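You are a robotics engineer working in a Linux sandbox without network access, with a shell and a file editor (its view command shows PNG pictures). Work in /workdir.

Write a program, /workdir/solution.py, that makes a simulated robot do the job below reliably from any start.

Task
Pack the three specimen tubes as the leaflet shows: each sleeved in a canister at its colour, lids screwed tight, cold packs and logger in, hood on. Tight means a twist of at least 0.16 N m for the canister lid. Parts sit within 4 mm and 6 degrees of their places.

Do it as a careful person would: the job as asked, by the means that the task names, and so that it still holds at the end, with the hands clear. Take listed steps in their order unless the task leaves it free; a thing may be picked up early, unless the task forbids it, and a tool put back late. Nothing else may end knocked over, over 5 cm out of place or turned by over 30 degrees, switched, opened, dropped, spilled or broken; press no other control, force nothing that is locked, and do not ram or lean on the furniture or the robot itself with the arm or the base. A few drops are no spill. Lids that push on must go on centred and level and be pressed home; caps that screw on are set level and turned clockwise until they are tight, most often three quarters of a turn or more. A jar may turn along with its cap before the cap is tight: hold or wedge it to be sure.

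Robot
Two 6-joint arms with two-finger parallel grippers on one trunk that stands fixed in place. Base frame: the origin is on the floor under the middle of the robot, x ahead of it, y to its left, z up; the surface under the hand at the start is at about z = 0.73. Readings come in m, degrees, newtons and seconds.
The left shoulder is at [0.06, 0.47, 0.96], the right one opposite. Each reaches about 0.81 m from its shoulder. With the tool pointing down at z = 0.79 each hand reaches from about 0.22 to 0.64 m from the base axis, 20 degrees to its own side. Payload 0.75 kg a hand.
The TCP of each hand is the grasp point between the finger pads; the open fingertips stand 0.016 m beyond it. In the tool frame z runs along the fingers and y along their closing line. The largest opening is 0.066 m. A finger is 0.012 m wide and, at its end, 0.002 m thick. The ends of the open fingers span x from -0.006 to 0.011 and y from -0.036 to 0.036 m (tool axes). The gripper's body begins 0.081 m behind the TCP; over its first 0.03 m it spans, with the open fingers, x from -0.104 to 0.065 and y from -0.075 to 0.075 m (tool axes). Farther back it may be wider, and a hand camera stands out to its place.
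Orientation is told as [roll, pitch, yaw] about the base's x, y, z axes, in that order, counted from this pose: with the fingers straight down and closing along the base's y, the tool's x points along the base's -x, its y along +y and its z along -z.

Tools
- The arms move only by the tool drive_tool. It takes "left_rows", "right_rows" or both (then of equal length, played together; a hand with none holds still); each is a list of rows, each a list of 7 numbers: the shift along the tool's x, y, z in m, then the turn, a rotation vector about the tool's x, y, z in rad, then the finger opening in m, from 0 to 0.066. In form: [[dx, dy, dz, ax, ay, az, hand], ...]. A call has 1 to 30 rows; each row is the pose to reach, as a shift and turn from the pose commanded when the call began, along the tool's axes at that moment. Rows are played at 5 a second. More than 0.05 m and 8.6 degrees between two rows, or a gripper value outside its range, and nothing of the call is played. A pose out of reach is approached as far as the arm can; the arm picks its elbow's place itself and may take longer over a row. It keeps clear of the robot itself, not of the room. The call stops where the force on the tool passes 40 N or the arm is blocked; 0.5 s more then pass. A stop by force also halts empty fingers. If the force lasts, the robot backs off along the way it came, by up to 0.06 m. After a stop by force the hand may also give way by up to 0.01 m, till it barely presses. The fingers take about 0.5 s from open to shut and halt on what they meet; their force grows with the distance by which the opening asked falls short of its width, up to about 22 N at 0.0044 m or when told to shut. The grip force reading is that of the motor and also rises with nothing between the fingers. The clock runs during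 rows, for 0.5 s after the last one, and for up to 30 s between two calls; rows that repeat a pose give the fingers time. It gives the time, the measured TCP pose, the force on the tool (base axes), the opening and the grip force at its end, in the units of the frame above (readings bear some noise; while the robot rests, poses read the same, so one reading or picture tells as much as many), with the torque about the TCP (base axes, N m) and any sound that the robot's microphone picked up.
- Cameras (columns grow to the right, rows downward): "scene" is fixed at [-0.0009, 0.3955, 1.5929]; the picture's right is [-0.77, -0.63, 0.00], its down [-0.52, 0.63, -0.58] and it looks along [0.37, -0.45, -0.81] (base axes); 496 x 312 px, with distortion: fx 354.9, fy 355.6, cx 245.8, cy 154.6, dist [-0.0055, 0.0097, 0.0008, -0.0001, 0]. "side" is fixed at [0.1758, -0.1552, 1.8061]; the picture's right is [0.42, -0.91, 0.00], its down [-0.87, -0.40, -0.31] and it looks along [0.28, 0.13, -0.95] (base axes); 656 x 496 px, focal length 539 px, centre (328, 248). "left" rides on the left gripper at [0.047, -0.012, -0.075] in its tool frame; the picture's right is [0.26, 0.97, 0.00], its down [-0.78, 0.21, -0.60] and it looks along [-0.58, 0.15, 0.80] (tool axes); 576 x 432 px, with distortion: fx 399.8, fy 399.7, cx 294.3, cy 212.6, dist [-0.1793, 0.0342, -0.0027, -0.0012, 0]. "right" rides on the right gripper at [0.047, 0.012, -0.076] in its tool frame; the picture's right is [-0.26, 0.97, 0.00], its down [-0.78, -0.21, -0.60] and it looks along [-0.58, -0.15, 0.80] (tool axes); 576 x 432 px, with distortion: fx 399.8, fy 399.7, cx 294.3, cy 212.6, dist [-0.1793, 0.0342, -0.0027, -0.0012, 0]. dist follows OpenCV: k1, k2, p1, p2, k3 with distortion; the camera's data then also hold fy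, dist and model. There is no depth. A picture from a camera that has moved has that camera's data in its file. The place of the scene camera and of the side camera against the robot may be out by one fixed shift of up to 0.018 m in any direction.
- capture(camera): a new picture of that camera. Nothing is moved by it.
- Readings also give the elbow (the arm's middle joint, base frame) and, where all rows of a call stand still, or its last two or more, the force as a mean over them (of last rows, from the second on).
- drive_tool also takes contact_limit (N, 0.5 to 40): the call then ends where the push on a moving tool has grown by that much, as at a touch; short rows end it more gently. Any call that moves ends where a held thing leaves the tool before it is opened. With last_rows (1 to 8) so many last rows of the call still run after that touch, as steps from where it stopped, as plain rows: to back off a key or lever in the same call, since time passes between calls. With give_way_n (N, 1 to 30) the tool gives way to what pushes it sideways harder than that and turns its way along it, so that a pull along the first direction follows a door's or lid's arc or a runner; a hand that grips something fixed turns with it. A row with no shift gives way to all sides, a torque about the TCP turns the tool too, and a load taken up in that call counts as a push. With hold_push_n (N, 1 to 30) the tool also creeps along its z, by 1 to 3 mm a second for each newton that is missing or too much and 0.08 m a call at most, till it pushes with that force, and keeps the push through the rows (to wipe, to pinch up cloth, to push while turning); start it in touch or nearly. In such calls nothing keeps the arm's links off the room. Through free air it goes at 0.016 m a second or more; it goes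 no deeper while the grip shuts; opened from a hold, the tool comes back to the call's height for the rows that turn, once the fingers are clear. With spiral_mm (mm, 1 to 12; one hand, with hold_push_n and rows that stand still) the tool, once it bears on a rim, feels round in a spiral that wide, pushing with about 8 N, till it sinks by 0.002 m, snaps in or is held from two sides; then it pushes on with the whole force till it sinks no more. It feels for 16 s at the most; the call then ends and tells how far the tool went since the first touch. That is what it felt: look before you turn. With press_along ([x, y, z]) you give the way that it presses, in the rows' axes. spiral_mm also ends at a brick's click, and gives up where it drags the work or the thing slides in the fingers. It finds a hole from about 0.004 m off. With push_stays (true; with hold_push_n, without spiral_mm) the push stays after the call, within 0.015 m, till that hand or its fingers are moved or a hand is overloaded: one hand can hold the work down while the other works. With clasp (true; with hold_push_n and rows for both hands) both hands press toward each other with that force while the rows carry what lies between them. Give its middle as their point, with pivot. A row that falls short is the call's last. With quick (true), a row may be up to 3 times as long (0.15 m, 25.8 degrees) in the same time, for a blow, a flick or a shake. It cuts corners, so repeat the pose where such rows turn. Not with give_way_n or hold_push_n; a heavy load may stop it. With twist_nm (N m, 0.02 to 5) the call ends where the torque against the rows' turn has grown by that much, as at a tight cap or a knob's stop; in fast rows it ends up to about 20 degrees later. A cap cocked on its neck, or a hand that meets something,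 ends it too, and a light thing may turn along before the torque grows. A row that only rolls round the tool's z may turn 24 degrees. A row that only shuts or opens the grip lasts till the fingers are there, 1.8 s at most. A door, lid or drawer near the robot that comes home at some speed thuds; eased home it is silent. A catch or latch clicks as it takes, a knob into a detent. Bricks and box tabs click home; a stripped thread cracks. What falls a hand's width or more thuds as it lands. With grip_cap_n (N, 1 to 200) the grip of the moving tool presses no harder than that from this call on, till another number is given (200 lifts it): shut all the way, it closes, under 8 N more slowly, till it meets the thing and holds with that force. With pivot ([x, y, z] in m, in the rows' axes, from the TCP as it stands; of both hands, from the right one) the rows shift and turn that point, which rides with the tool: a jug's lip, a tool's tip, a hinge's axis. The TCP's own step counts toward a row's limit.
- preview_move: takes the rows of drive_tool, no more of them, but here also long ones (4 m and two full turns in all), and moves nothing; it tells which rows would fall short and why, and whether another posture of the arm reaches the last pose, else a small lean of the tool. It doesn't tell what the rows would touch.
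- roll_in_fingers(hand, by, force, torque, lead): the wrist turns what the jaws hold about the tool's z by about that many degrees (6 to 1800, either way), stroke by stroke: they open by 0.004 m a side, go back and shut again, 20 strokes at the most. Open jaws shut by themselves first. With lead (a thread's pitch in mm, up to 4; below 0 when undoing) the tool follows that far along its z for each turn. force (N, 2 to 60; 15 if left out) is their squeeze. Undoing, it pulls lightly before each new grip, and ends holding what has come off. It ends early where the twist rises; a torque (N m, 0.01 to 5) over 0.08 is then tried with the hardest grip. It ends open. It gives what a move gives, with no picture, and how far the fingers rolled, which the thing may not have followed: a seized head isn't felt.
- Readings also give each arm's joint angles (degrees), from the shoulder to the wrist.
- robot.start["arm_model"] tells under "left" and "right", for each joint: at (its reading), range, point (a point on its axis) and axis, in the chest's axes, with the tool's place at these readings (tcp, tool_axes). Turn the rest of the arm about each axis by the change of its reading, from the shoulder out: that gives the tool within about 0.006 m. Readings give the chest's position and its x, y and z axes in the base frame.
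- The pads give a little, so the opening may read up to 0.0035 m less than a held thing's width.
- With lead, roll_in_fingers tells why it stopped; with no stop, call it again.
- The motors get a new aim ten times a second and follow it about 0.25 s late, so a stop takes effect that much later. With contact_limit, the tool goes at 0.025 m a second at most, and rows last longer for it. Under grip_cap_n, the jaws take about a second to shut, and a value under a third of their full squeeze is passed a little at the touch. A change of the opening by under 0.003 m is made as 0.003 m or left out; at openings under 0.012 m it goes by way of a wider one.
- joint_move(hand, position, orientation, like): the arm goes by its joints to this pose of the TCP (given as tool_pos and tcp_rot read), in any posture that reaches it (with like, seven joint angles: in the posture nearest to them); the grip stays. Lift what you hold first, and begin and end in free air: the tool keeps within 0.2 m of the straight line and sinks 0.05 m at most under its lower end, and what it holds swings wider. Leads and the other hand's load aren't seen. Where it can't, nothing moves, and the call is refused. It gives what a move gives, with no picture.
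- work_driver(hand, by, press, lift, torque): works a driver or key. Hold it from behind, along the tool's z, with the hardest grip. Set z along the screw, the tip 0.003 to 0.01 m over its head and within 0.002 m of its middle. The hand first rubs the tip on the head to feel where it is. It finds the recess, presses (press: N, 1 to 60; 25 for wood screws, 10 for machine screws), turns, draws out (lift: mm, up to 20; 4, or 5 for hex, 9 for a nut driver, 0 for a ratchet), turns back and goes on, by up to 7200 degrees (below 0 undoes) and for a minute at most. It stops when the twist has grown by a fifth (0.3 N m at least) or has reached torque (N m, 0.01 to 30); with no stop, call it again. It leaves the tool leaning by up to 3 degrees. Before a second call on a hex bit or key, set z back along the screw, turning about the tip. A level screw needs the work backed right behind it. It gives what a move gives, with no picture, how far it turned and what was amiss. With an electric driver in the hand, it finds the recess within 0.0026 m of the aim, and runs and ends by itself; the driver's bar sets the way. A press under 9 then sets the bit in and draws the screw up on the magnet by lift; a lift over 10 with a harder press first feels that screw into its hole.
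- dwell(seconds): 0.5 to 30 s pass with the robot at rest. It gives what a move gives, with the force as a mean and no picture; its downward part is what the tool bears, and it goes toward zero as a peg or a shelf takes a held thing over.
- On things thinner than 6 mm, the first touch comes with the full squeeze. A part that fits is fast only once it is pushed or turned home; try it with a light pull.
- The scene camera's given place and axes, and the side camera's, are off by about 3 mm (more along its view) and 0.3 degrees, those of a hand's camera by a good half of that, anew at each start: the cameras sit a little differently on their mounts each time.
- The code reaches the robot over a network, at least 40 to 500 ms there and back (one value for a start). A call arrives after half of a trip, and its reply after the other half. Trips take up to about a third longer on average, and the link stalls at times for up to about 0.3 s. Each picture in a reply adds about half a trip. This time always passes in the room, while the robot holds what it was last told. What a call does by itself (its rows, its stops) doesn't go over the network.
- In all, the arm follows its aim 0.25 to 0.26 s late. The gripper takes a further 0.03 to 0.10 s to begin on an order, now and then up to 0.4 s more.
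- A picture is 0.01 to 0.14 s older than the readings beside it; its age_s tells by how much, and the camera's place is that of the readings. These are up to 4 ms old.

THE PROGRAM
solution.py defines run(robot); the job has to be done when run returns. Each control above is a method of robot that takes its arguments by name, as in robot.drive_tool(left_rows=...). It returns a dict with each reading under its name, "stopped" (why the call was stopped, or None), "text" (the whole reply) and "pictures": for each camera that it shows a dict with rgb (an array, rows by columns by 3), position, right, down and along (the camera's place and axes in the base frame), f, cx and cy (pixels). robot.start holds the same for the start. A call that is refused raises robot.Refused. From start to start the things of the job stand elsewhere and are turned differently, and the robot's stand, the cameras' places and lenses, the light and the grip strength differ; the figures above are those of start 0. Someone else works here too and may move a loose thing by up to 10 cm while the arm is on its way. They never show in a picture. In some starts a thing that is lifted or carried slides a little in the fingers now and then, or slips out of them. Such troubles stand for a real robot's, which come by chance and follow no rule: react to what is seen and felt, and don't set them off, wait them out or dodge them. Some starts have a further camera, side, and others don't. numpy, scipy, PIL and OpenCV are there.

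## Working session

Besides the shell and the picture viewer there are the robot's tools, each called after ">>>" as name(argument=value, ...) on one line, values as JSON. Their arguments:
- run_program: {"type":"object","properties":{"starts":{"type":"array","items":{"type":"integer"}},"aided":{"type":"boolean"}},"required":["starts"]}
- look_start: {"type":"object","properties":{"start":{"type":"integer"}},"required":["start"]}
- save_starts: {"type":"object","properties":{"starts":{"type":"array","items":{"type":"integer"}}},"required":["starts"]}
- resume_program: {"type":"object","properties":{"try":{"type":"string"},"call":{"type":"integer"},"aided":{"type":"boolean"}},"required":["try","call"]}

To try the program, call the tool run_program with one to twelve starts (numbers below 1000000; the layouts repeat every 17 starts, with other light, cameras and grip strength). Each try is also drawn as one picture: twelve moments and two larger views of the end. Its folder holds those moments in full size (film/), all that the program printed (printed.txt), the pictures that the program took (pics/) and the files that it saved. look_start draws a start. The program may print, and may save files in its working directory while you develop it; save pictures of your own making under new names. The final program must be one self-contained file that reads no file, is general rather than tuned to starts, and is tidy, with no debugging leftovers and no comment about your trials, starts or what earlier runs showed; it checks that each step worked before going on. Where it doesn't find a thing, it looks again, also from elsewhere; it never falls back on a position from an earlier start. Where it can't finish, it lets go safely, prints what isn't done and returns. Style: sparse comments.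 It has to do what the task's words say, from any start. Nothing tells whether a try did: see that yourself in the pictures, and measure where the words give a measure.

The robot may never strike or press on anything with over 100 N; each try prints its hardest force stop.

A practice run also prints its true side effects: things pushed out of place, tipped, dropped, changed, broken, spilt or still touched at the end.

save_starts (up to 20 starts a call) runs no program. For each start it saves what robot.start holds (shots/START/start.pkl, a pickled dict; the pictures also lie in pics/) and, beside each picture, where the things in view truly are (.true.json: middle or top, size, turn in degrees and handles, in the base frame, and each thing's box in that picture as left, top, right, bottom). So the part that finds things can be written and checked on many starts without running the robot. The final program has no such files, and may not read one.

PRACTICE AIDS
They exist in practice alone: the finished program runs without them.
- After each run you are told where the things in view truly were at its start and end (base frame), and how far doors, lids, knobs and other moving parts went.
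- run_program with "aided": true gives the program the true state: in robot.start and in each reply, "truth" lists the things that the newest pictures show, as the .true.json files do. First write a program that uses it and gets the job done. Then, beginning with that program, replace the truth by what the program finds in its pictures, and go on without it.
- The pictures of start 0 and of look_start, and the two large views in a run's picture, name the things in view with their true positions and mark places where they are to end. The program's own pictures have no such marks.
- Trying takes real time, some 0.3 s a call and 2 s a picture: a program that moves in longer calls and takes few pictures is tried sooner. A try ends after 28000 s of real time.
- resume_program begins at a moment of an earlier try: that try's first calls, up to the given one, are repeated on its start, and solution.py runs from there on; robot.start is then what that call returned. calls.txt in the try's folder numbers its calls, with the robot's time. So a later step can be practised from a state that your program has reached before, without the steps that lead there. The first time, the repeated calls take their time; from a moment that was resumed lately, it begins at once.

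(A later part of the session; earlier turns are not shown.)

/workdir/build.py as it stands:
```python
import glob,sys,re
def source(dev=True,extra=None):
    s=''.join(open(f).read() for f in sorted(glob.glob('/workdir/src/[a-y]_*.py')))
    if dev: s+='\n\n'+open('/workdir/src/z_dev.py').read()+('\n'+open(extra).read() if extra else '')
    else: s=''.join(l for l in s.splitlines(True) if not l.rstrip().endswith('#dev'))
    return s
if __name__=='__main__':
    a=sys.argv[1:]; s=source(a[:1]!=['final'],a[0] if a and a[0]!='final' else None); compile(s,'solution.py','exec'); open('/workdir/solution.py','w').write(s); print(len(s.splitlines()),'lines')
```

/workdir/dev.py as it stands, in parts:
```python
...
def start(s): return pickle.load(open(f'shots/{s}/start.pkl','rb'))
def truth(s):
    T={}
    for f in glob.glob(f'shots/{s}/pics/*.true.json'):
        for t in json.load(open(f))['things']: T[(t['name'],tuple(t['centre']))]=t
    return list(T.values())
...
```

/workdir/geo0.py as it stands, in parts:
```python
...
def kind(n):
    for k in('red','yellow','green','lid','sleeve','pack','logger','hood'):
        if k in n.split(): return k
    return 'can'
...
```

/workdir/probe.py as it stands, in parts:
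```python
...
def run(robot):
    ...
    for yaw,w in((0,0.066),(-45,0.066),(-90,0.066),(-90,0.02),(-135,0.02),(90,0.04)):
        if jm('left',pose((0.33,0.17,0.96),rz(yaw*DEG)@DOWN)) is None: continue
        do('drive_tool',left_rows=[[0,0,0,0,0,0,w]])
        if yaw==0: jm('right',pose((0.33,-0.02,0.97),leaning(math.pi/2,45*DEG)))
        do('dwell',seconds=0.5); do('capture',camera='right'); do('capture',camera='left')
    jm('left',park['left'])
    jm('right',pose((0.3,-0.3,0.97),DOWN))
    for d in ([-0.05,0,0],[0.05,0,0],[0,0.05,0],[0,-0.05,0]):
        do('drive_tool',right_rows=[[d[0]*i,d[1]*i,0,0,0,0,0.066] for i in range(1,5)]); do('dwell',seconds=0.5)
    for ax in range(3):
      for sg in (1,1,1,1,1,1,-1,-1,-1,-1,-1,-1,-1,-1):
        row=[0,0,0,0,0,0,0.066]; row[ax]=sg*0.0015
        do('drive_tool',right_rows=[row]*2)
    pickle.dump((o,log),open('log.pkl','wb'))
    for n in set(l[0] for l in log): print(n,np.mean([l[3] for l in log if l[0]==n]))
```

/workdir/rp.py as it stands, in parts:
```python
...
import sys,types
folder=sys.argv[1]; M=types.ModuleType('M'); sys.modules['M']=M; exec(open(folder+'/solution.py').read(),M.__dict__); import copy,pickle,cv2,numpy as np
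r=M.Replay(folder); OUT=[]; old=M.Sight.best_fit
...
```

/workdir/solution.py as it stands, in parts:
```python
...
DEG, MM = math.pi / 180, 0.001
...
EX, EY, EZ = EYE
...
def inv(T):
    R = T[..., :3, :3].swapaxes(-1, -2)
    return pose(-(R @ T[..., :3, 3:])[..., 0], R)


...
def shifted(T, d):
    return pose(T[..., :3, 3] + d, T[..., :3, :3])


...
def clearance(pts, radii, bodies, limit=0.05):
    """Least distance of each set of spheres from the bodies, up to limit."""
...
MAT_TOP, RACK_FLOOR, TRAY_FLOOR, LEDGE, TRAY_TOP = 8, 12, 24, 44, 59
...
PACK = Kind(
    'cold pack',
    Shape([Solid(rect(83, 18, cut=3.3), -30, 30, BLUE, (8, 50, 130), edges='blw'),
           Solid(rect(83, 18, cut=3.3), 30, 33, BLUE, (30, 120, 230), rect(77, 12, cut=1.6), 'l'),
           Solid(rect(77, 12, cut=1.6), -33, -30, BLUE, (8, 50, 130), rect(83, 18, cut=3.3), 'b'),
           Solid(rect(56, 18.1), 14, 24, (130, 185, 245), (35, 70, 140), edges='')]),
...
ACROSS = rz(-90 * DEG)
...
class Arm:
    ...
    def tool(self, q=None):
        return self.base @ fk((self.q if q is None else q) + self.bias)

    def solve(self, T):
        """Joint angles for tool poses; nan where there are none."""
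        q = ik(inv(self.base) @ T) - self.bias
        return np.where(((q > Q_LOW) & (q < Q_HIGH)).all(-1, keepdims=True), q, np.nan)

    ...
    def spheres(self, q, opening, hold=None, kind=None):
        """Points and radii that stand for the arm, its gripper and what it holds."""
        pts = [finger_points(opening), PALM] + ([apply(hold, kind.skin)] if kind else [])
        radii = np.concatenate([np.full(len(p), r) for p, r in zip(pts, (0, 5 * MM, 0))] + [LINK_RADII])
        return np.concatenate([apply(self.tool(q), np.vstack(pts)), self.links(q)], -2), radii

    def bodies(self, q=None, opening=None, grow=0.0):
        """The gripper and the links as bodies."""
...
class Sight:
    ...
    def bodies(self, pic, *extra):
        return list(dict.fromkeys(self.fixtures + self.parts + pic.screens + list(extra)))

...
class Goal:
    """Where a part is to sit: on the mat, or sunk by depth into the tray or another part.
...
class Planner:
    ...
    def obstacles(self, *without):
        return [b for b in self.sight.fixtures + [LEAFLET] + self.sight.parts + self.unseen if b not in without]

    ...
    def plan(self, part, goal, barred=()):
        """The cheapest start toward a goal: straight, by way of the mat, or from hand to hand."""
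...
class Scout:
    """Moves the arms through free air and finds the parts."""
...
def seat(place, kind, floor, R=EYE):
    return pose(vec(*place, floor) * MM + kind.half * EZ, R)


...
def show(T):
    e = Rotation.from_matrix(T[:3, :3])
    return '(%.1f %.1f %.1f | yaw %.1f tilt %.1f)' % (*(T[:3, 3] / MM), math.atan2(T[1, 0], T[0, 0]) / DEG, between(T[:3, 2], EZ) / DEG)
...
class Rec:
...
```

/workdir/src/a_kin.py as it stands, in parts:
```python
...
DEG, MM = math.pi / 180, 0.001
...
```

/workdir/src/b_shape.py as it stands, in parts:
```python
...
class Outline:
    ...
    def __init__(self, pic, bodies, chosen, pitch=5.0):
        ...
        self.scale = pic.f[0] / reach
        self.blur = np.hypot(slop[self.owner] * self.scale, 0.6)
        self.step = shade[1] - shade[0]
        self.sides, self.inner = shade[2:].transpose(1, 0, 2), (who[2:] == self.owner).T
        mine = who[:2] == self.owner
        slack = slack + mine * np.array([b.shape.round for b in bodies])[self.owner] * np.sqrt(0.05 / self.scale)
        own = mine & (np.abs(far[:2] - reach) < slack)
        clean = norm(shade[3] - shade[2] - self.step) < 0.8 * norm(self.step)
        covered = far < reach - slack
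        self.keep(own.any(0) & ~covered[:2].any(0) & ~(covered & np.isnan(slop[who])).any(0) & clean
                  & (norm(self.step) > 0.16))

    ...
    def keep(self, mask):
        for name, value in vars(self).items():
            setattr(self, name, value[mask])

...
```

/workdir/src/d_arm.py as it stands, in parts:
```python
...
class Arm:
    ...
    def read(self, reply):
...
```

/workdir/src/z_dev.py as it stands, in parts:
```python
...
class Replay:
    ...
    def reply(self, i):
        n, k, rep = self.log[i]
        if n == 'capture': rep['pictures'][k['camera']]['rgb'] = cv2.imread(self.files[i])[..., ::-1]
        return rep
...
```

View /workdir/v/a.png

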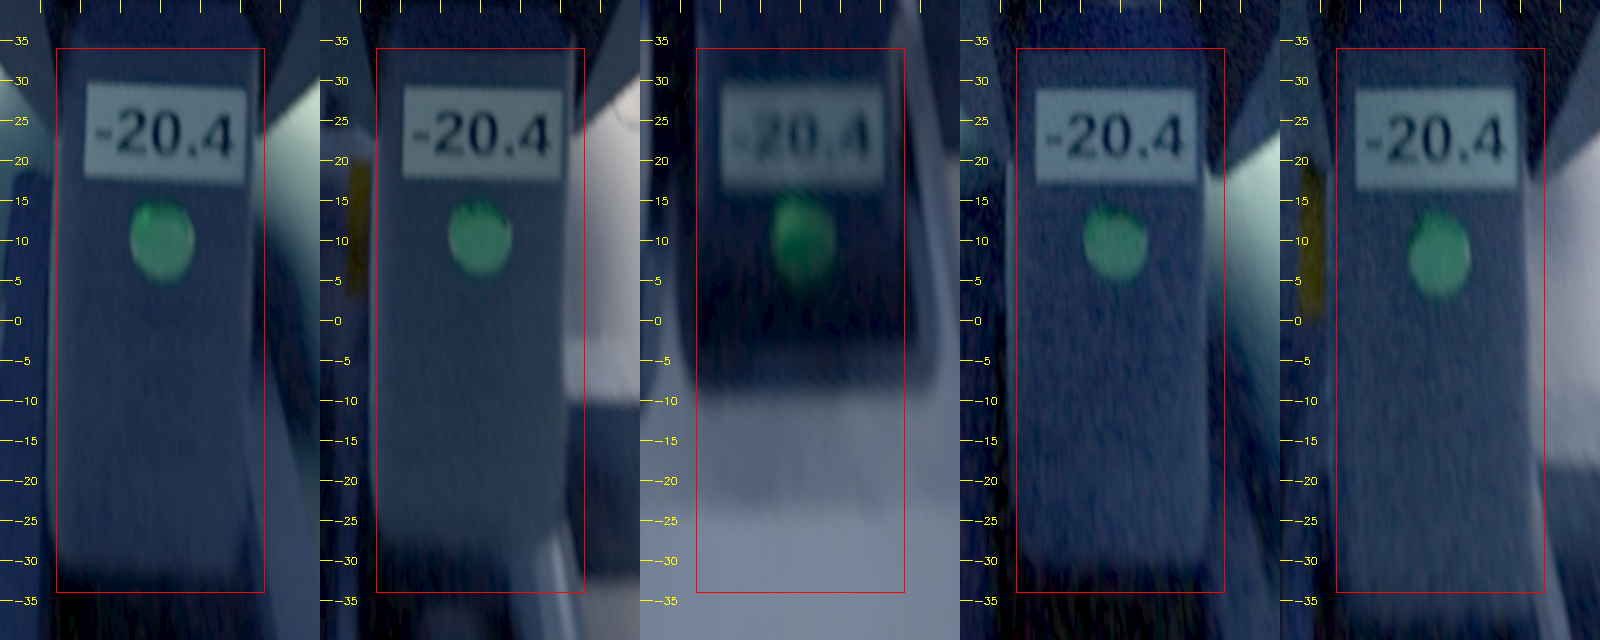

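```bash
cd /workdir && export OMP_NUM_THREADS=1 && python - <<'E'
s=open('/workdir/src/b_shape.py').read()
s=s.replace('''        covered = far < reach - slack
        self.keep(own.any(0) & ~covered[:2].any(0) & ~(covered & np.isnan(slop[who])).any(0) & clean
''','''        screened = np.isnan(slop[who]) & (far < reach)
        self.keep(own.any(0) & (far[:2] > reach - slack).all(0) & ~screened.any(0) & clean
''')
open('/workdir/src/b_shape.py','w').write(s)
E
time python ev.py
```

```text
005_start3 1 can 2  0.6 m0.29 n441   1.0 m0.30 n440   7.6 m0.26 n465*
005_start3 4 can 1  1.0 m0.34 n362   4.2 m0.37 n374*  4.2 m0.33 n374*
005_start3 27 red 1  2.5 m0.69 n 94   3.2 m0.68 n109*  2.8 m0.64 n113 
006_start0 0 can 1  6.1 m0.36 n350*  5.9 m0.35 n355*  8.0 m0.32 n339*
006_start0 6 col 1  0.9 m0.78 n 43   4.9 m0.72 n 65* 10.6 m0.73 n 66*
006_start0 12 col 1 13.7 m0.56 n 84*  7.4 m0.51 n 75*  9.1 m0.53 n 71*
006_start0 16 log 1 11.6 m0.56 n 50*  2.8 m0.56 n 94   8.2 m0.57 n 94*
006_start2 0 can 1  1.1 m0.33 n374   8.3 m0.38 n368*  8.6 m0.34 n379*
006_start2 13 col 1  0.9 m0.50 n 82   4.4 m0.58 n 80*  4.0 m0.54 n 55*
1 [(0, 3, 0.98), (6, 7, 2.59), (12, 7, 1.94)] 17
2 [(0, 0, 0.99), (6, 0, 1.02), (12, 1, 1.02)] 38
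real	0m49.941s
user	0m49.539s
sys	0m0.400s
```

View /workdir/v/a.png

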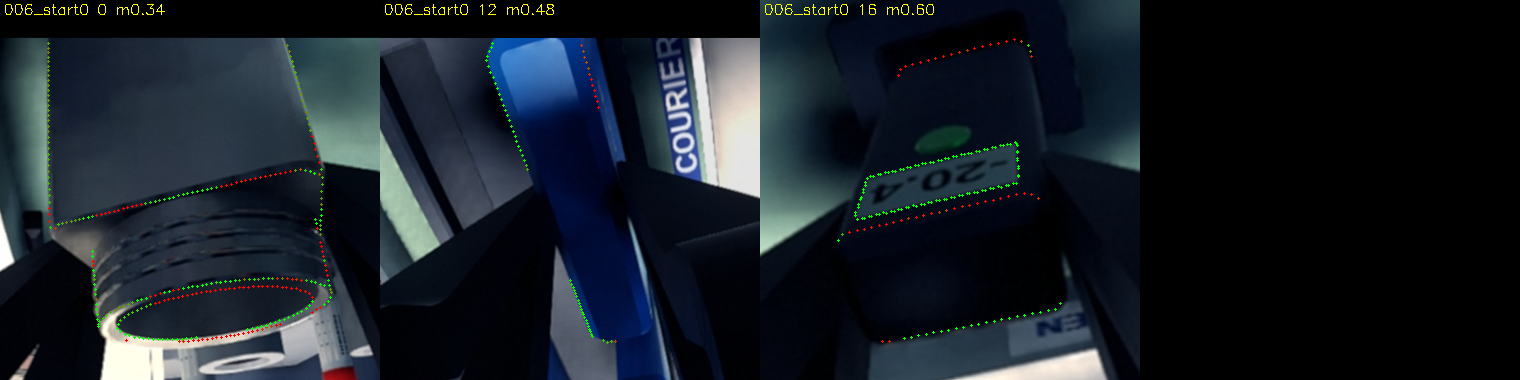

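```bash
cd /workdir && export OMP_NUM_THREADS=1 && cat > q.py <<'E'
import build,dev,sys,pickle; exec(build.source())
f='runs/006_start2'; r=Replay(f); o=dev.off(2)+[.455,-.07,.73]; last=None
for i,(n,k,rep) in enumerate(r.log):
    for t in rep.get('truth',[]):
        if 'logger' in t['name']:
            c=(np.round((t['centre']-o)/MM).tolist(),t['yaw'],t['tilt'])
            if c!=last: print(i+1,n,rep['clock'],c,'tcp',np.round((rep['right_tool_pos']-o)/MM),rep['right_width']); last=c
E
python q.py; grep -n -A22 'pick logger right 0.47' runs/006_start2/notes.txt | cut -c1-150 | grep -v servo; cat dry.py; sed -n 1,200p fake.py
```

```text
1 joint_move 1.3 ([-155.0, -60.0, 46.0], -90.0, 0) tcp [-158.   59.  300.] 0.066
256 drive_tool 718.0 ([-155.0, -61.0, 74.0], -90.0, 0) tcp [-154.  -62.  106.] 0.0252
258 drive_tool 721.9 ([-50.0, -1.0, 108.0], -89.0, 0) tcp [-48.  -2. 140.] 0.025
738:pick logger right 0.47 196 [ 0.2 -1.1 -1.7  0.4  0.3 -0.2] (-156.9 0.3 14.3 | yaw -91.2 tilt 90.3)
739-#290 drive_tool 
741-at grip [-0.  -0.5 -0.4 -0.2  0.   0.1]
742-#291 drive_tool 
743-grasp logger 0.0 None
744-#292 drive_tool 
745-#293 drive_tool 
746-lose logger (-156.9 0.3 14.3 | yaw -91.2 tilt 90.3)
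747-SETBACK missed the logger
748-search ['logger'] [-0.28 -0.02 -0.04  0.12]
749-move left 18 [-66.48  34.68 -43.14  -8.91  99.51 -29.92]
750-#294 drive_tool 
752-#295 capture left
753-move left 12 [-62.72  38.52 -47.49   0.97  97.76 -18.05]
754-#296 drive_tool 
756-#297 capture left
757-#298 capture left
758-#299 capture left
759-#300 capture left
760-move right 34 [44.36  8.89 -2.21 26.98 98.52 36.38]
# planner dry run on true layouts with ideal kinematics
import build,dev,sys,time; exec(build.source())
class R: pass
def world(s):
    r=R(); r.start=dev.start(s); o=dev.off(s)+[.455,-.07,.73]; W=pose(o); S=Sight(); A=[Arm(r,h,W) for h in('left','right')]; A[0].other,A[1].other=A[1],A[0]
    for a in A: a.q=a.home
    K={'square':CANISTER,'sleeve':SLEEVE,'lid':LID,'pack':PACK,'logger':LOGGER,'hood':HOOD,**TUBES}
    for t in dev.truth(s):
        k=[K[w] for w in t['name'].split() if w in K][-1] if 'lid' not in t['name'] else LID
        T=pose(np.array(t['centre'])-o,rz(t['yaw']*DEG)@(rx(90*DEG) if t['tilt']>60 else EYE)); 
        if t['tilt']>60 and k is SLEEVE: T=pose(T[:3,3],rx(-90*DEG))
        S.parts.append(Part(k,T))
    for y in(.29,.2): S.parts.append(Part(LID,pose((-.135,y,.033))))
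    return S,A
def goals(S):
    seat=lambda p,k,z,R=EYE: pose((p[0]*MM,p[1]*MM,z*MM+k.half),R)
    for p in POCKETS[::-1]: yield CANISTER,Goal(seat(p,CANISTER,25),.034,.012)
    for p in POCKETS[::-1]: yield SLEEVE,Goal(seat(p,SLEEVE,28),.063,.02)
    for p,c in list(zip(POCKETS,COLOURS))[::-1]: yield TUBES[c],Goal(seat(p,TUBES[c],31),.073,.02)
    for p in POCKETS[::-1]: yield LID,Goal(seat(p,LID,77),.042)
    for p in sorted(SLOTS,key=lambda p:-p[1]): yield PACK,Goal(seat(p,PACK,25,ACROSS),.034,.02,lean=True)
    yield LOGGER,Goal(seat(LOGGER_SLOT,LOGGER,25,ACROSS),.034,.02)
    yield HOOD,Goal(seat((0,0),HOOD,44,ACROSS),.083)
for s in map(int,sys.argv[1:]):
    S,A=world(s); P=Planner(S,A); P.unseen=[]; t0=time.time(); out=[]
    for kind,goal in goals(S):
        c=sorted([p for p in S.parts if p.kind is kind and not p.placed],key=lambda p:(abs(p.T[2,2])>.5 if kind is PACK else 0,abs(p.at[1]))); t=time.time()
        part=c[0]; txt=''
        d=lambda w:'%s%d'%(w.arm.name[0].upper(),between((w.T@w.grip)[:3,2],-EZ)/DEG)
        for leg in range(7):
            plan=P.plan(part,goal)
            if plan.take is None: txt+=' FAIL'; break
            a=plan.take.arm
            if not part.holder:
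                txt+=' [%.1f]'%plan.cost*(leg==0)+d(plan.take); a.q=a.solve(shifted(plan.take.T@plan.take.grip,.04*EZ)); a.part,a.hold,part.holder,a.width=part,inv(plan.take.grip),a,plan.take.width; continue
            a.part=None
            if plan.meet: b=a.other; txt+='~'+d(plan.meet); b.part,b.hold,part.holder,b.width=part,inv(plan.meet.grip),b,plan.meet.width; continue
            part.holder=None; part.T=plan.leave.goal.T; up=(plan.leave.T[2,3]-part.T[2,3])/MM; ln=between(plan.leave.T[:3,2],EZ)/DEG
            txt+='>'+d(plan.leave)+('+%d'%up if up>1 else '')+('/%d'%ln if ln>1 else '')
            if plan.leave.goal is goal: break
            txt+='(%d,%d)'%tuple(part.at[:2]/MM)
        part.T=goal.T; part.placed=True; part.holder=None
        for a in A: a.part=None
        out.append(kind.name[:3]+txt+(' %.0fs'%(time.time()-t) if time.time()-t>3 else ''))
    print(s,'%.0fs'%(time.time()-t0),'; '.join(out),flush=True)
# ideal robot without pictures, to catch plain bugs before a real run
import build,dev,sys; exec(build.source(extra=sys.argv[1]))
class F:
    class Refused(Exception): pass
    def __init__(s): s.start=dev.start(0); s.r=dict(s.start); s.c={h:pose(s.r[h+'_tool_pos'],from_rpy(s.r[h+'_tcp_rot'])) for h in('left','right')}
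    def drive_tool(s,**k):
        for h,sd in(('left',1),('right',-1)):
            if h+'_rows' in k:
                r=np.array(k[h+'_rows'][-1]); s.c[h]=T=s.c[h]@pose(r[:3],rot(r[3:6])); q=ik(shifted(T,-vec(.06,.47*sd,.96)))/DEG
                s.r.update({h+'_tool_pos':T[:3,3],h+'_tcp_rot':to_rpy(T[:3,:3]),h+'_joint angles':[-sd*q[0],q[1],0,q[2]+90,-sd*q[3],q[4],-sd*q[5]]})
        s.r['stopped']=None; return s.r
Sight.look=lambda s,a: type('P',(),dict(sure=1,support=0))
t=time.time(); main(F()); print(time.time()-t)Traceback (most recent call last):
  File "/workdir/q.py", line 7, in <module>
    if c!=last: print(i+1,n,rep['clock'],c,'tcp',np.round((rep['right_tool_pos']-o)/MM),rep['right_width']); last=c
                            ~~~^^^^^^^^^
KeyError: 'clock'
```

```bash
cd /workdir && export OMP_NUM_THREADS=1 && sed -i "s/if c!=last: print(i+1,n,rep\['clock'\],c,'tcp',np.round((rep\['right_tool_pos'\]-o)\/MM),rep\['right_width'\]); last=c/if c!=last: print(i+1,n,rep.get('clock'),c,'tcp',np.round((rep.get('right_tool_pos',o)-o)\/MM),rep.get('right_width')); last=c/" q.py && python q.py; sed -n '286,294p' runs/006_start2/calls.txt | cut -c1-160; ls runs/006_start2/pics | tail -22 | tr '\n' ' '
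```

```text
1 joint_move 1.3 ([-155.0, -60.0, 46.0], -90.0, 0) tcp [-158.   59.  300.] 0.066
256 drive_tool 718.0 ([-155.0, -61.0, 74.0], -90.0, 0) tcp [-154.  -62.  106.] 0.0252
258 drive_tool 721.9 ([-50.0, -1.0, 108.0], -89.0, 0) tcp [-48.  -2. 140.] 0.025
260 capture None ([-50.0, -2.0, 108.0], -89.0, 0) tcp [0. 0. 0.] None
262 drive_tool 728.4 ([-56.0, -2.0, 123.0], -89.0, 6) tcp [-58.  -3. 155.] 0.025
263 capture None ([-56.0, -3.0, 123.0], -89.0, 6) tcp [0. 0. 0.] None
265 drive_tool 731.4 ([-55.0, -3.0, 128.0], -89.0, 9) tcp [-59.  -4. 159.] 0.025
268 drive_tool 734.7 ([-56.0, -3.0, 131.0], -90.0, 15) tcp [-63.  -3. 161.] 0.025
269 drive_tool 736.4 ([-57.0, -3.0, 123.0], -90.0, 15) tcp [-64.  -3. 153.] 0.025
270 drive_tool 738.9 ([-57.0, -2.0, 104.0], -89.0, 15) tcp [-65.  -2. 134.] 0.025
271 drive_tool 740.5 ([-57.0, -3.0, 100.0], -90.0, 15) tcp [-64.  -3. 130.] 0.025
272 drive_tool 742.6 ([-158.0, 0.0, 16.0], -91.0, 90) tcp [-64.  -2. 131.] 0.039
290 drive_tool 790.0 ([-149.0, 86.0, 16.0], -82.0, 90) tcp [-165.   -3.   26.] 0.04
286 773.5 s capture
287 784.4 s drive_tool
288 786.3 s drive_tool
289 786.5 s capture
290 790.0 s drive_tool
291 791.9 s drive_tool
292 793.5 s drive_tool
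293 796.4 s drive_tool
294 801.4 s drive_tool
324_left.json 324_left.png 327_left.json 327_left.png 329_right.json 329_right.png 331_left.json 331_left.png 334_right.json 334_right.png 340_left.json 340_left.png 343_left.json 343_left.png 344_left.json 344_left.png 345_left.json 345_left.png 346_left.json 346_left.png 349_right.json 349_right.png 
```

```bash
cd /workdir && export OMP_NUM_THREADS=1 && cat > hot.py <<'E'
# hot(folder, upto): replays a run with its own solution.py up to a call, then swaps in the current functions and methods
import sys,types,ast,gc,build
def hot(folder,upto=10**9,patch=True):
    M=types.ModuleType('M'); sys.modules['M']=M; exec(open(folder+'/solution.py').read(),M.__dict__)
    r=M.Replay(folder); r.stop=upto; jobs=[]; old=M.Scout.__init__
    def init(s,*a): jobs.append(s); old(s,*a)
    M.Scout.__init__=init
    try: (M.main if hasattr(M,'main') else M.run_final)(M.Rec(r))
    except BaseException as e: print('ended',r.i,repr(e))
    if patch: swap(M)
    return M,jobs[0],r
def swap(M):
    def run(node,ns): exec(compile(ast.Module([node],[]),'new','exec'),M.__dict__,ns)
    for n in ast.parse(build.source()).body:
        if isinstance(n,ast.FunctionDef): run(n,M.__dict__)
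        elif isinstance(n,ast.ClassDef) and hasattr(M,n.name):
            for f in n.body:
                if isinstance(f,ast.FunctionDef): ns={}; run(f,ns); setattr(getattr(M,n.name),f.name,ns[f.name])
        elif isinstance(n,ast.ClassDef) or (isinstance(n,ast.Assign) and not all(hasattr(M,x.id) for t in n.targets for x in ast.walk(t) if isinstance(x,ast.Name))): run(n,M.__dict__)
E
cat > q.py <<'E'
from hot import *
M,J,r=hot('runs/006_start9'); globals().update({k:v for k,v in M.__dict__.items() if k[0]!='_'})
P=J.planner; L,R=J.arms
for a in J.arms: print(a.name,a.q/DEG,show(a.tool()),a.width, 'room',clearance(*a.spheres(a.q,a.width),P.obstacles(a.part)+a.other.bodies()),'home',clearance(*a.spheres(a.home,a.width),P.obstacles(a.part)+a.other.bodies()))
goal=Goal(seat((57,63),PACK,TRAY_FLOOR,ACROSS),.035,.02,J.sight.tray,True); plan=P.plan(L.part,goal); w=plan.leave
q=L.solve(shifted(w.T,.049*EZ)@inv(L.hold)); print(q/DEG,clearance(*L.spheres(q,L.width,L.hold,PACK),R.bodies()),clearance(*L.spheres(L.q,L.width,L.hold,PACK),R.bodies()))
pickle.dump(dict(q=[a.q for a in J.arms],base=[a.base for a in J.arms],bias=[a.bias for a in J.arms],hold=L.hold,goal=q,parts=[(p.kind.name,p.T,p.placed,bool(p.holder)) for p in J.sight.parts]),open('case9.pkl','wb'))
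E
time python q.py
```

```text
ended 186 Setback('no free way for the right arm')
left [ -45.33   19.27   -3.99  -40.24   62.36 -107.19] (-172.6 105.6 263.7 | yaw -96.9 tilt 139.6) 0.0185 room 0.007036995711771118 home 0.05
right [ 82.92  55.45 -32.84 -82.8  106.23  22.06] (-194.9 68.4 238.7 | yaw -115.6 tilt 90.1) 0.0659 room -0.0010013135208233256 home 0.05
[ -32.98   58.29  -46.98  -37.89   56.7  -107.29] 0.05 0.001531711702203703
real	0m53.803s
user	0m53.716s
sys	0m0.312s
```

```bash
cd /workdir && export OMP_NUM_THREADS=1 && cat > q.py <<'E'
import build,dev,sys,pickle; exec(build.source())
for s,rng in ((9,range(176,186)),(2,None)):
    f='runs/006_start%d'%s; r=Replay(f); o=dev.off(s)+[.455,-.07,.73]
    if rng is None:
        i=[k for k,l in enumerate(r.log) if l[0]=='drive_tool' and 'left_rows' in l[1] and l[1]['left_rows'][-1][-1]==0 and l[2]['left_width']<.03][0]; rng=range(i-2,i+4)
    for i in rng:
        n,k,rep=r.log[i]
        if n!='drive_tool': continue
        h='left' if 'left_rows' in k else 'right'; rows=np.array(k[h+'_rows'])
        print(i+1,h,len(rows),(rows[-1,:3]/MM).round(),rows[-1,6],'|',*[(a,np.round((rep[a+'_tool_pos']-o)/MM).tolist(),rep[a+'_wrist_force'],rep[a+'_width'],rep[a+'_grip_force']) for a in('left','right')],[(np.round((t['centre']-o)/MM).tolist(),t['yaw'],t['tilt']) for t in rep['truth'] if 'pack' in t['name'] and t['centre'][2]>.9])
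E
python q.py
```

```text
177 right 15 [ -86.   -0. -192.] 0.0 | ('left', [-245.0, 500.0, 350.0], [-0.1, -0.7, 0.2], 0.0633, 0.1) ('right', [-182.0, 71.0, 235.0], [-0.8, -4.5, -2.3], 0.0651, 26.1) [([-173.0, 80.0, 239.0], 71.0, 168)]
178 left 26 [ -91. -355.   39.] 0.032 | ('left', [-154.0, 145.0, 307.0], [0.3, -0.9, 1.9], 0.0322, 0.0) ('right', [-182.0, 71.0, 237.0], [-0.5, -2.9, -0.8], 0.0651, 25.8) [([-173.0, 80.0, 240.0], 71.0, 168)]
181 left 14 [ 2.  3. 58.] 0.032 | ('left', [-162.0, 109.0, 260.0], [-0.5, 1.8, -1.1], 0.0322, 0.0) ('right', [-182.0, 71.0, 237.0], [0.5, -1.6, -1.7], 0.0651, 25.4) [([-173.0, 81.0, 241.0], 71.0, 168)]
182 left 5 [0. 0. 0.] 0.0 | ('left', [-162.0, 109.0, 260.0], [2.7, 0.2, 0.6], 0.0192, 27.2) ('right', [-182.0, 71.0, 237.0], [-0.3, -3.6, -2.0], 0.0651, 25.9) [([-173.0, 81.0, 241.0], 72.0, 168)]
183 right 2 [0. 0. 0.] 0.066 | ('left', [-163.0, 108.0, 261.0], [0.5, 0.4, 0.6], 0.0185, 27.5) ('right', [-180.0, 70.0, 237.0], [-0.8, -3.8, -1.1], 0.0659, 0.2) [([-173.0, 80.0, 241.0], 74.0, 168)]
184 right 11 [ -1.  -1. -57.] 0.066 | ('left', [-175.0, 105.0, 260.0], [-5.6, 5.1, 2.7], 0.0185, 26.6) ('right', [-193.0, 69.0, 236.0], [7.9, -10.6, -3.3], 0.0659, 0.2) [([-186.0, 77.0, 240.0], 72.0, 168)]
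207 left 14 [ 3.  4. 61.] 0.032 | ('left', [-156.0, 163.0, 265.0], [3.3, -2.3, -0.5], 0.0322, 0.1) ('right', [-179.0, 115.0, 236.0], [0.5, -1.5, -1.9], 0.0652, 25.7) [([-166.0, 130.0, 240.0], 70.0, 0)]
208 left 5 [0. 0. 0.] 0.0 | ('left', [-156.0, 163.0, 265.0], [0.7, -1.8, 0.0], 0.0172, 26.6) ('right', [-179.0, 115.0, 236.0], [-0.8, -0.3, -1.4], 0.0652, 25.2) [([-166.0, 129.0, 240.0], 69.0, 0)]
209 right 2 [0. 0. 0.] 0.066 | ('left', [-156.0, 163.0, 265.0], [-0.1, -1.9, -0.1], 0.0172, 26.9) ('right', [-179.0, 115.0, 236.0], [1.0, 2.2, -2.0], 0.066, 0.0) [([-166.0, 129.0, 240.0], 69.0, 0)]
210 right 10 [  1.   0. -59.] 0.066 | ('left', [-168.0, 159.0, 264.0], [-3.7, 3.4, 1.2], 0.0174, 26.9) ('right', [-200.0, 119.0, 235.0], [7.8, -2.7, 0.1], 0.066, 0.5) [([-180.0, 126.0, 239.0], 66.0, 1)]
```

```bash
cd /workdir && export OMP_NUM_THREADS=1 && grep -B6 -A8 'grasp cold pack 65' runs/006_start2/notes.txt runs/006_start9/notes.txt | cut -c18-170 | grep -v servo; cat > q.py <<'E'
import build,dev,sys,pickle; exec(build.source())
ims=[]
for s in (9,2):
    f='runs/006_start%d'%s; r=Replay(f); o=dev.off(s)+[.455,-.07,.73]
    i=[k for k,l in enumerate(r.log) if l[0]=='drive_tool' and 'right_rows' in l[1] and l[1]['right_rows'][-1][-1]==0 and l[2]['right_width']>.06][0]
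    for n,k,rep in r.log[i-2:i+2]:
        if n=='drive_tool': print(np.round((rep['right_tool_pos']-o)/MM),rep['right_wrist_force'],rep['right_width'],rep['right_grip_force'],[(np.round((t['centre']-o)/MM).tolist(),t['yaw'],t['tilt'],t['size']) for t in rep['truth'] if 'pack' in t['name'] and t['tilt']>60])
    j=[k for k,l in enumerate(r.log) if l[0]=='drive_tool' and 'left_rows' in l[1] and l[1]['left_rows'][-1][-1]==0 and l[2]['left_width']<.03][0]
    for k in (i+2,j+3,j+4): ims.append(r.reply(k)['pictures'][r.log[k][1]['camera']]['rgb'][...,::-1])
ims=[(255*(im/255)**.6).astype(np.uint8) for im in ims]
cv2.imwrite('v/a.png',cv2.resize(np.vstack([np.hstack(ims[:3]),np.hstack(ims[3:])]),None,fx=.85,fy=.85))
E
python q.py
```

```text
otes.txt-#197 capture right
otes.txt-pick cold pack right 0.67 254 [ 1.3 -0.5 -0.3 -0.2  0.2  0.3] (-156.5 -479.3 8.6 | yaw -2.4 tilt 89.7)
otes.txt-#198 drive_tool 
otes.txt-at grip [ 1.  -0.4  1.5  0.  -0.2 -0.3]
otes.txt-#199 drive_tool 
otes.txt:grasp cold pack 65.2 None
otes.txt-#200 drive_tool 
otes.txt-#201 capture right
otes.txt-measure cold pack 1 0.5 339 [ 5.  -0.5  0.4  0.4  2.8 -0.6] (-152.6 -480.7 26.6 | yaw -2.8 tilt 90.0)
otes.txt-plan cold pack 9.6 held meet
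otes.txt-move right 56 [ 81.69  51.88 -26.   -83.84 101.08  26.79]
otes.txt-#202 drive_tool 
otes.txt-#203 drive_tool 

otes.txt-#171 capture right
otes.txt-pick cold pack right 0.64 244 [ 1.   0.4 -1.5 -1.5 -0.  -0.1] (-240.1 -362.1 7.5 | yaw 75.9 tilt 89.6)
otes.txt-#172 drive_tool 
otes.txt-at grip [ 0.8  0.9  0.5  0.2 -0.3  0.3]
otes.txt-#173 drive_tool 
otes.txt:grasp cold pack 65.1 None
otes.txt-#174 drive_tool 
otes.txt-#175 capture right
otes.txt-measure cold pack 1 0.35 182 [-1.9  2.3 -1.  10.5 -0.6 -1.9] (-243.1 -360.5 25.9 | yaw 73.8 tilt 92.2)
otes.txt-plan cold pack 6.0 held meet
otes.txt-move right 43 [ 82.22  51.83 -25.84 -84.63 100.21  24.57]
otes.txt-#176 drive_tool 
otes.txt-#177 drive_tool 
[-246. -372.   21.] [-0.2, -0.3, 0.8] 0.0659 1.0 [([-243.0, -360.0, 15.0], 76.0, 78, [0.083, 0.018, 0.066])]
[-246. -372.   21.] [-0.8, -0.4, 0.7] 0.0651 25.3 [([-243.0, -360.0, 15.0], 76.0, 79, [0.083, 0.018, 0.066])]
[-247. -373.   40.] [-0.1, -0.6, -1.4] 0.0651 25.5 [([-244.0, -361.0, 34.0], 76.0, 78, [0.083, 0.018, 0.066])]
[-168. -479.   21.] [-0.5, 0.1, 1.5] 0.066 0.4 [([-154.0, -480.0, 9.0], -3.0, 90, [0.083, 0.018, 0.066])]
[-168. -479.   20.] [2.1, -1.2, 4.6] 0.0652 25.8 [([-154.0, -480.0, 9.0], -3.0, 90, [0.083, 0.018, 0.066])]
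[-169. -479.   38.] [1.7, -0.6, -2.9] 0.0652 25.6 [([-155.0, -480.0, 27.0], -3.0, 90, [0.083, 0.018, 0.066])]
```

View /workdir/v/a.png

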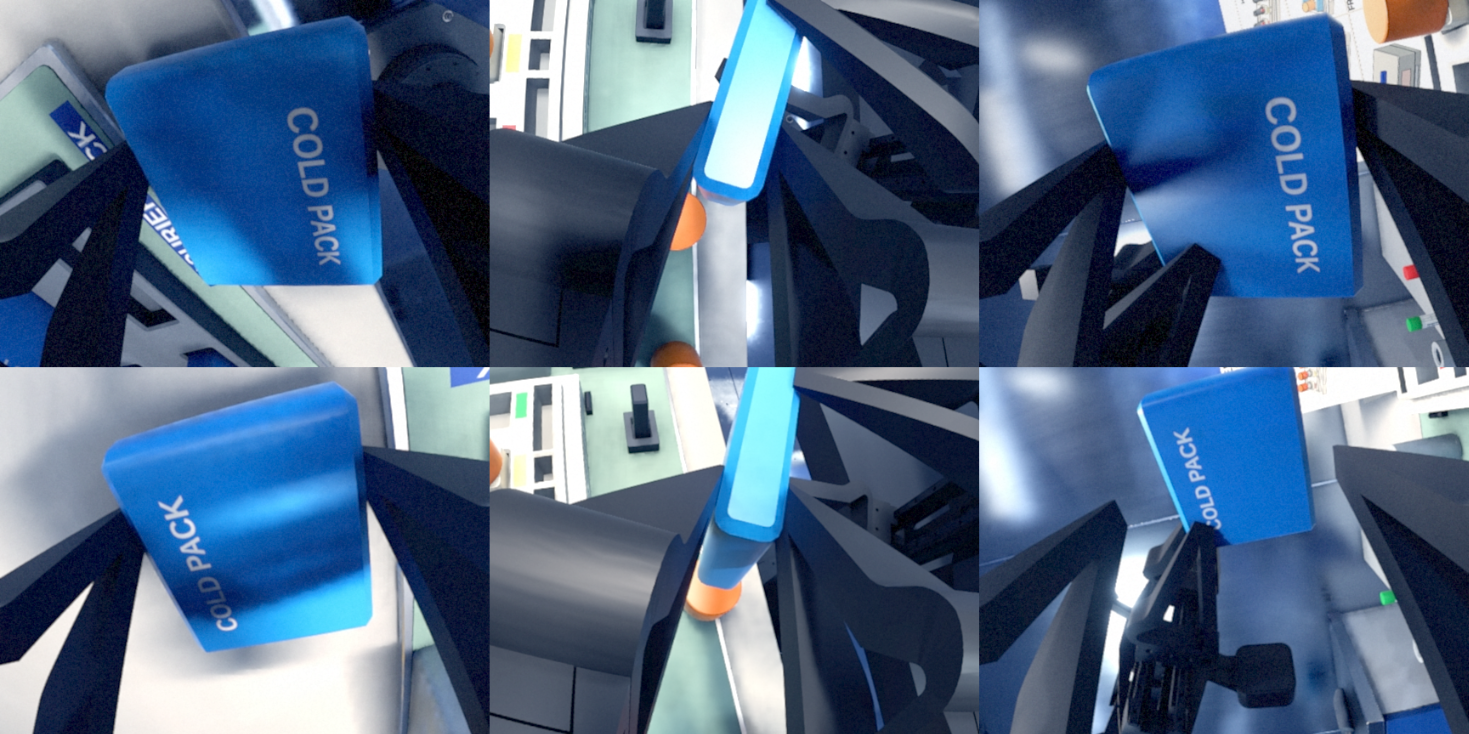

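```bash
cd /workdir && export OMP_NUM_THREADS=1 && cat > q.py <<'E'
import build,dev,sys,pickle; exec(build.source())
for s in range(17):
    o=dev.off(s)+[.455,-.07,.73]
    print(s,[(np.round((t['centre']-o)/MM).astype(int).tolist(),t['yaw'],t['tilt']) for t in dev.truth(s) if 'pack' in t['name'] and abs(t['centre'][2]-.775)>.002])
r=Replay('runs/006_start9'); print([(t['centre'],t['tilt']) for t in r.start['truth'] if 'pack' in t['name']])
o=dev.off(9)+[.455,-.07,.73]
for i,(n,k,rep) in enumerate(r.log):
    if i in range(166,174): print(i+1,n,[(np.round((t['centre']-o)/MM).tolist(),t['yaw'],t['tilt']) for t in rep.get('truth',[]) if 'pack' in t['name'] and t['tilt']>60])
im=r.reply(170)['pictures']['right']['rgb'][...,::-1]; cv2.imwrite('v/a.png',(255*(im/255)**.6).astype(np.uint8))
E
python q.py
```

```text
0 []
1 [([-235, -417, 9], -92.0, 90)]
2 [([-157, -479, 9], -3.0, 90)]
3 [([-96, -478, 9], -157.0, 90)]
4 []
5 [([-233, -321, 9], -90.0, 90), ([-111, -477, 9], 14.0, 90)]
6 [([-162, -468, 9], 177.0, 90)]
7 [([-126, -414, 41], 6.0, 0), ([-193, -270, 41], -89.0, 0)]
8 [([-189, -341, 41], 103.0, 0), ([-235, -215, 9], 94.0, 90)]
9 [([-241, -362, 9], 76.0, 90)]
10 [([-184, -404, 41], 126.0, 0), ([-189, -232, 41], -79.0, 0)]
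11 [([-140, -446, 33], 175.0, 0)]
12 [([-128, -477, 9], 28.0, 90)]
13 []
14 [([-185, -474, 12], 135.0, 93), ([-194, -279, 41], -88.0, 0)]
15 [([-179, -475, 12], 145.0, 97)]
16 []
[([0.264, -0.432, 0.739], 90), ([0.352, -0.297, 0.775], 0), ([0.408, -0.413, 0.775], 0), ([0.408, -0.297, 0.775], 0)]
167 drive_tool [([-241.0, -362.0, 9.0], 76.0, 90)]
168 joint_move [([-241.0, -362.0, 9.0], 76.0, 90)]
169 drive_tool [([-241.0, -362.0, 9.0], 76.0, 90)]
170 drive_tool [([-241.0, -362.0, 9.0], 76.0, 90)]
171 capture [([-241.0, -362.0, 9.0], 76.0, 90)]
172 drive_tool [([-243.0, -360.0, 15.0], 76.0, 78)]
173 drive_tool [([-243.0, -360.0, 15.0], 76.0, 79)]
174 drive_tool [([-244.0, -361.0, 34.0], 76.0, 78)]
```

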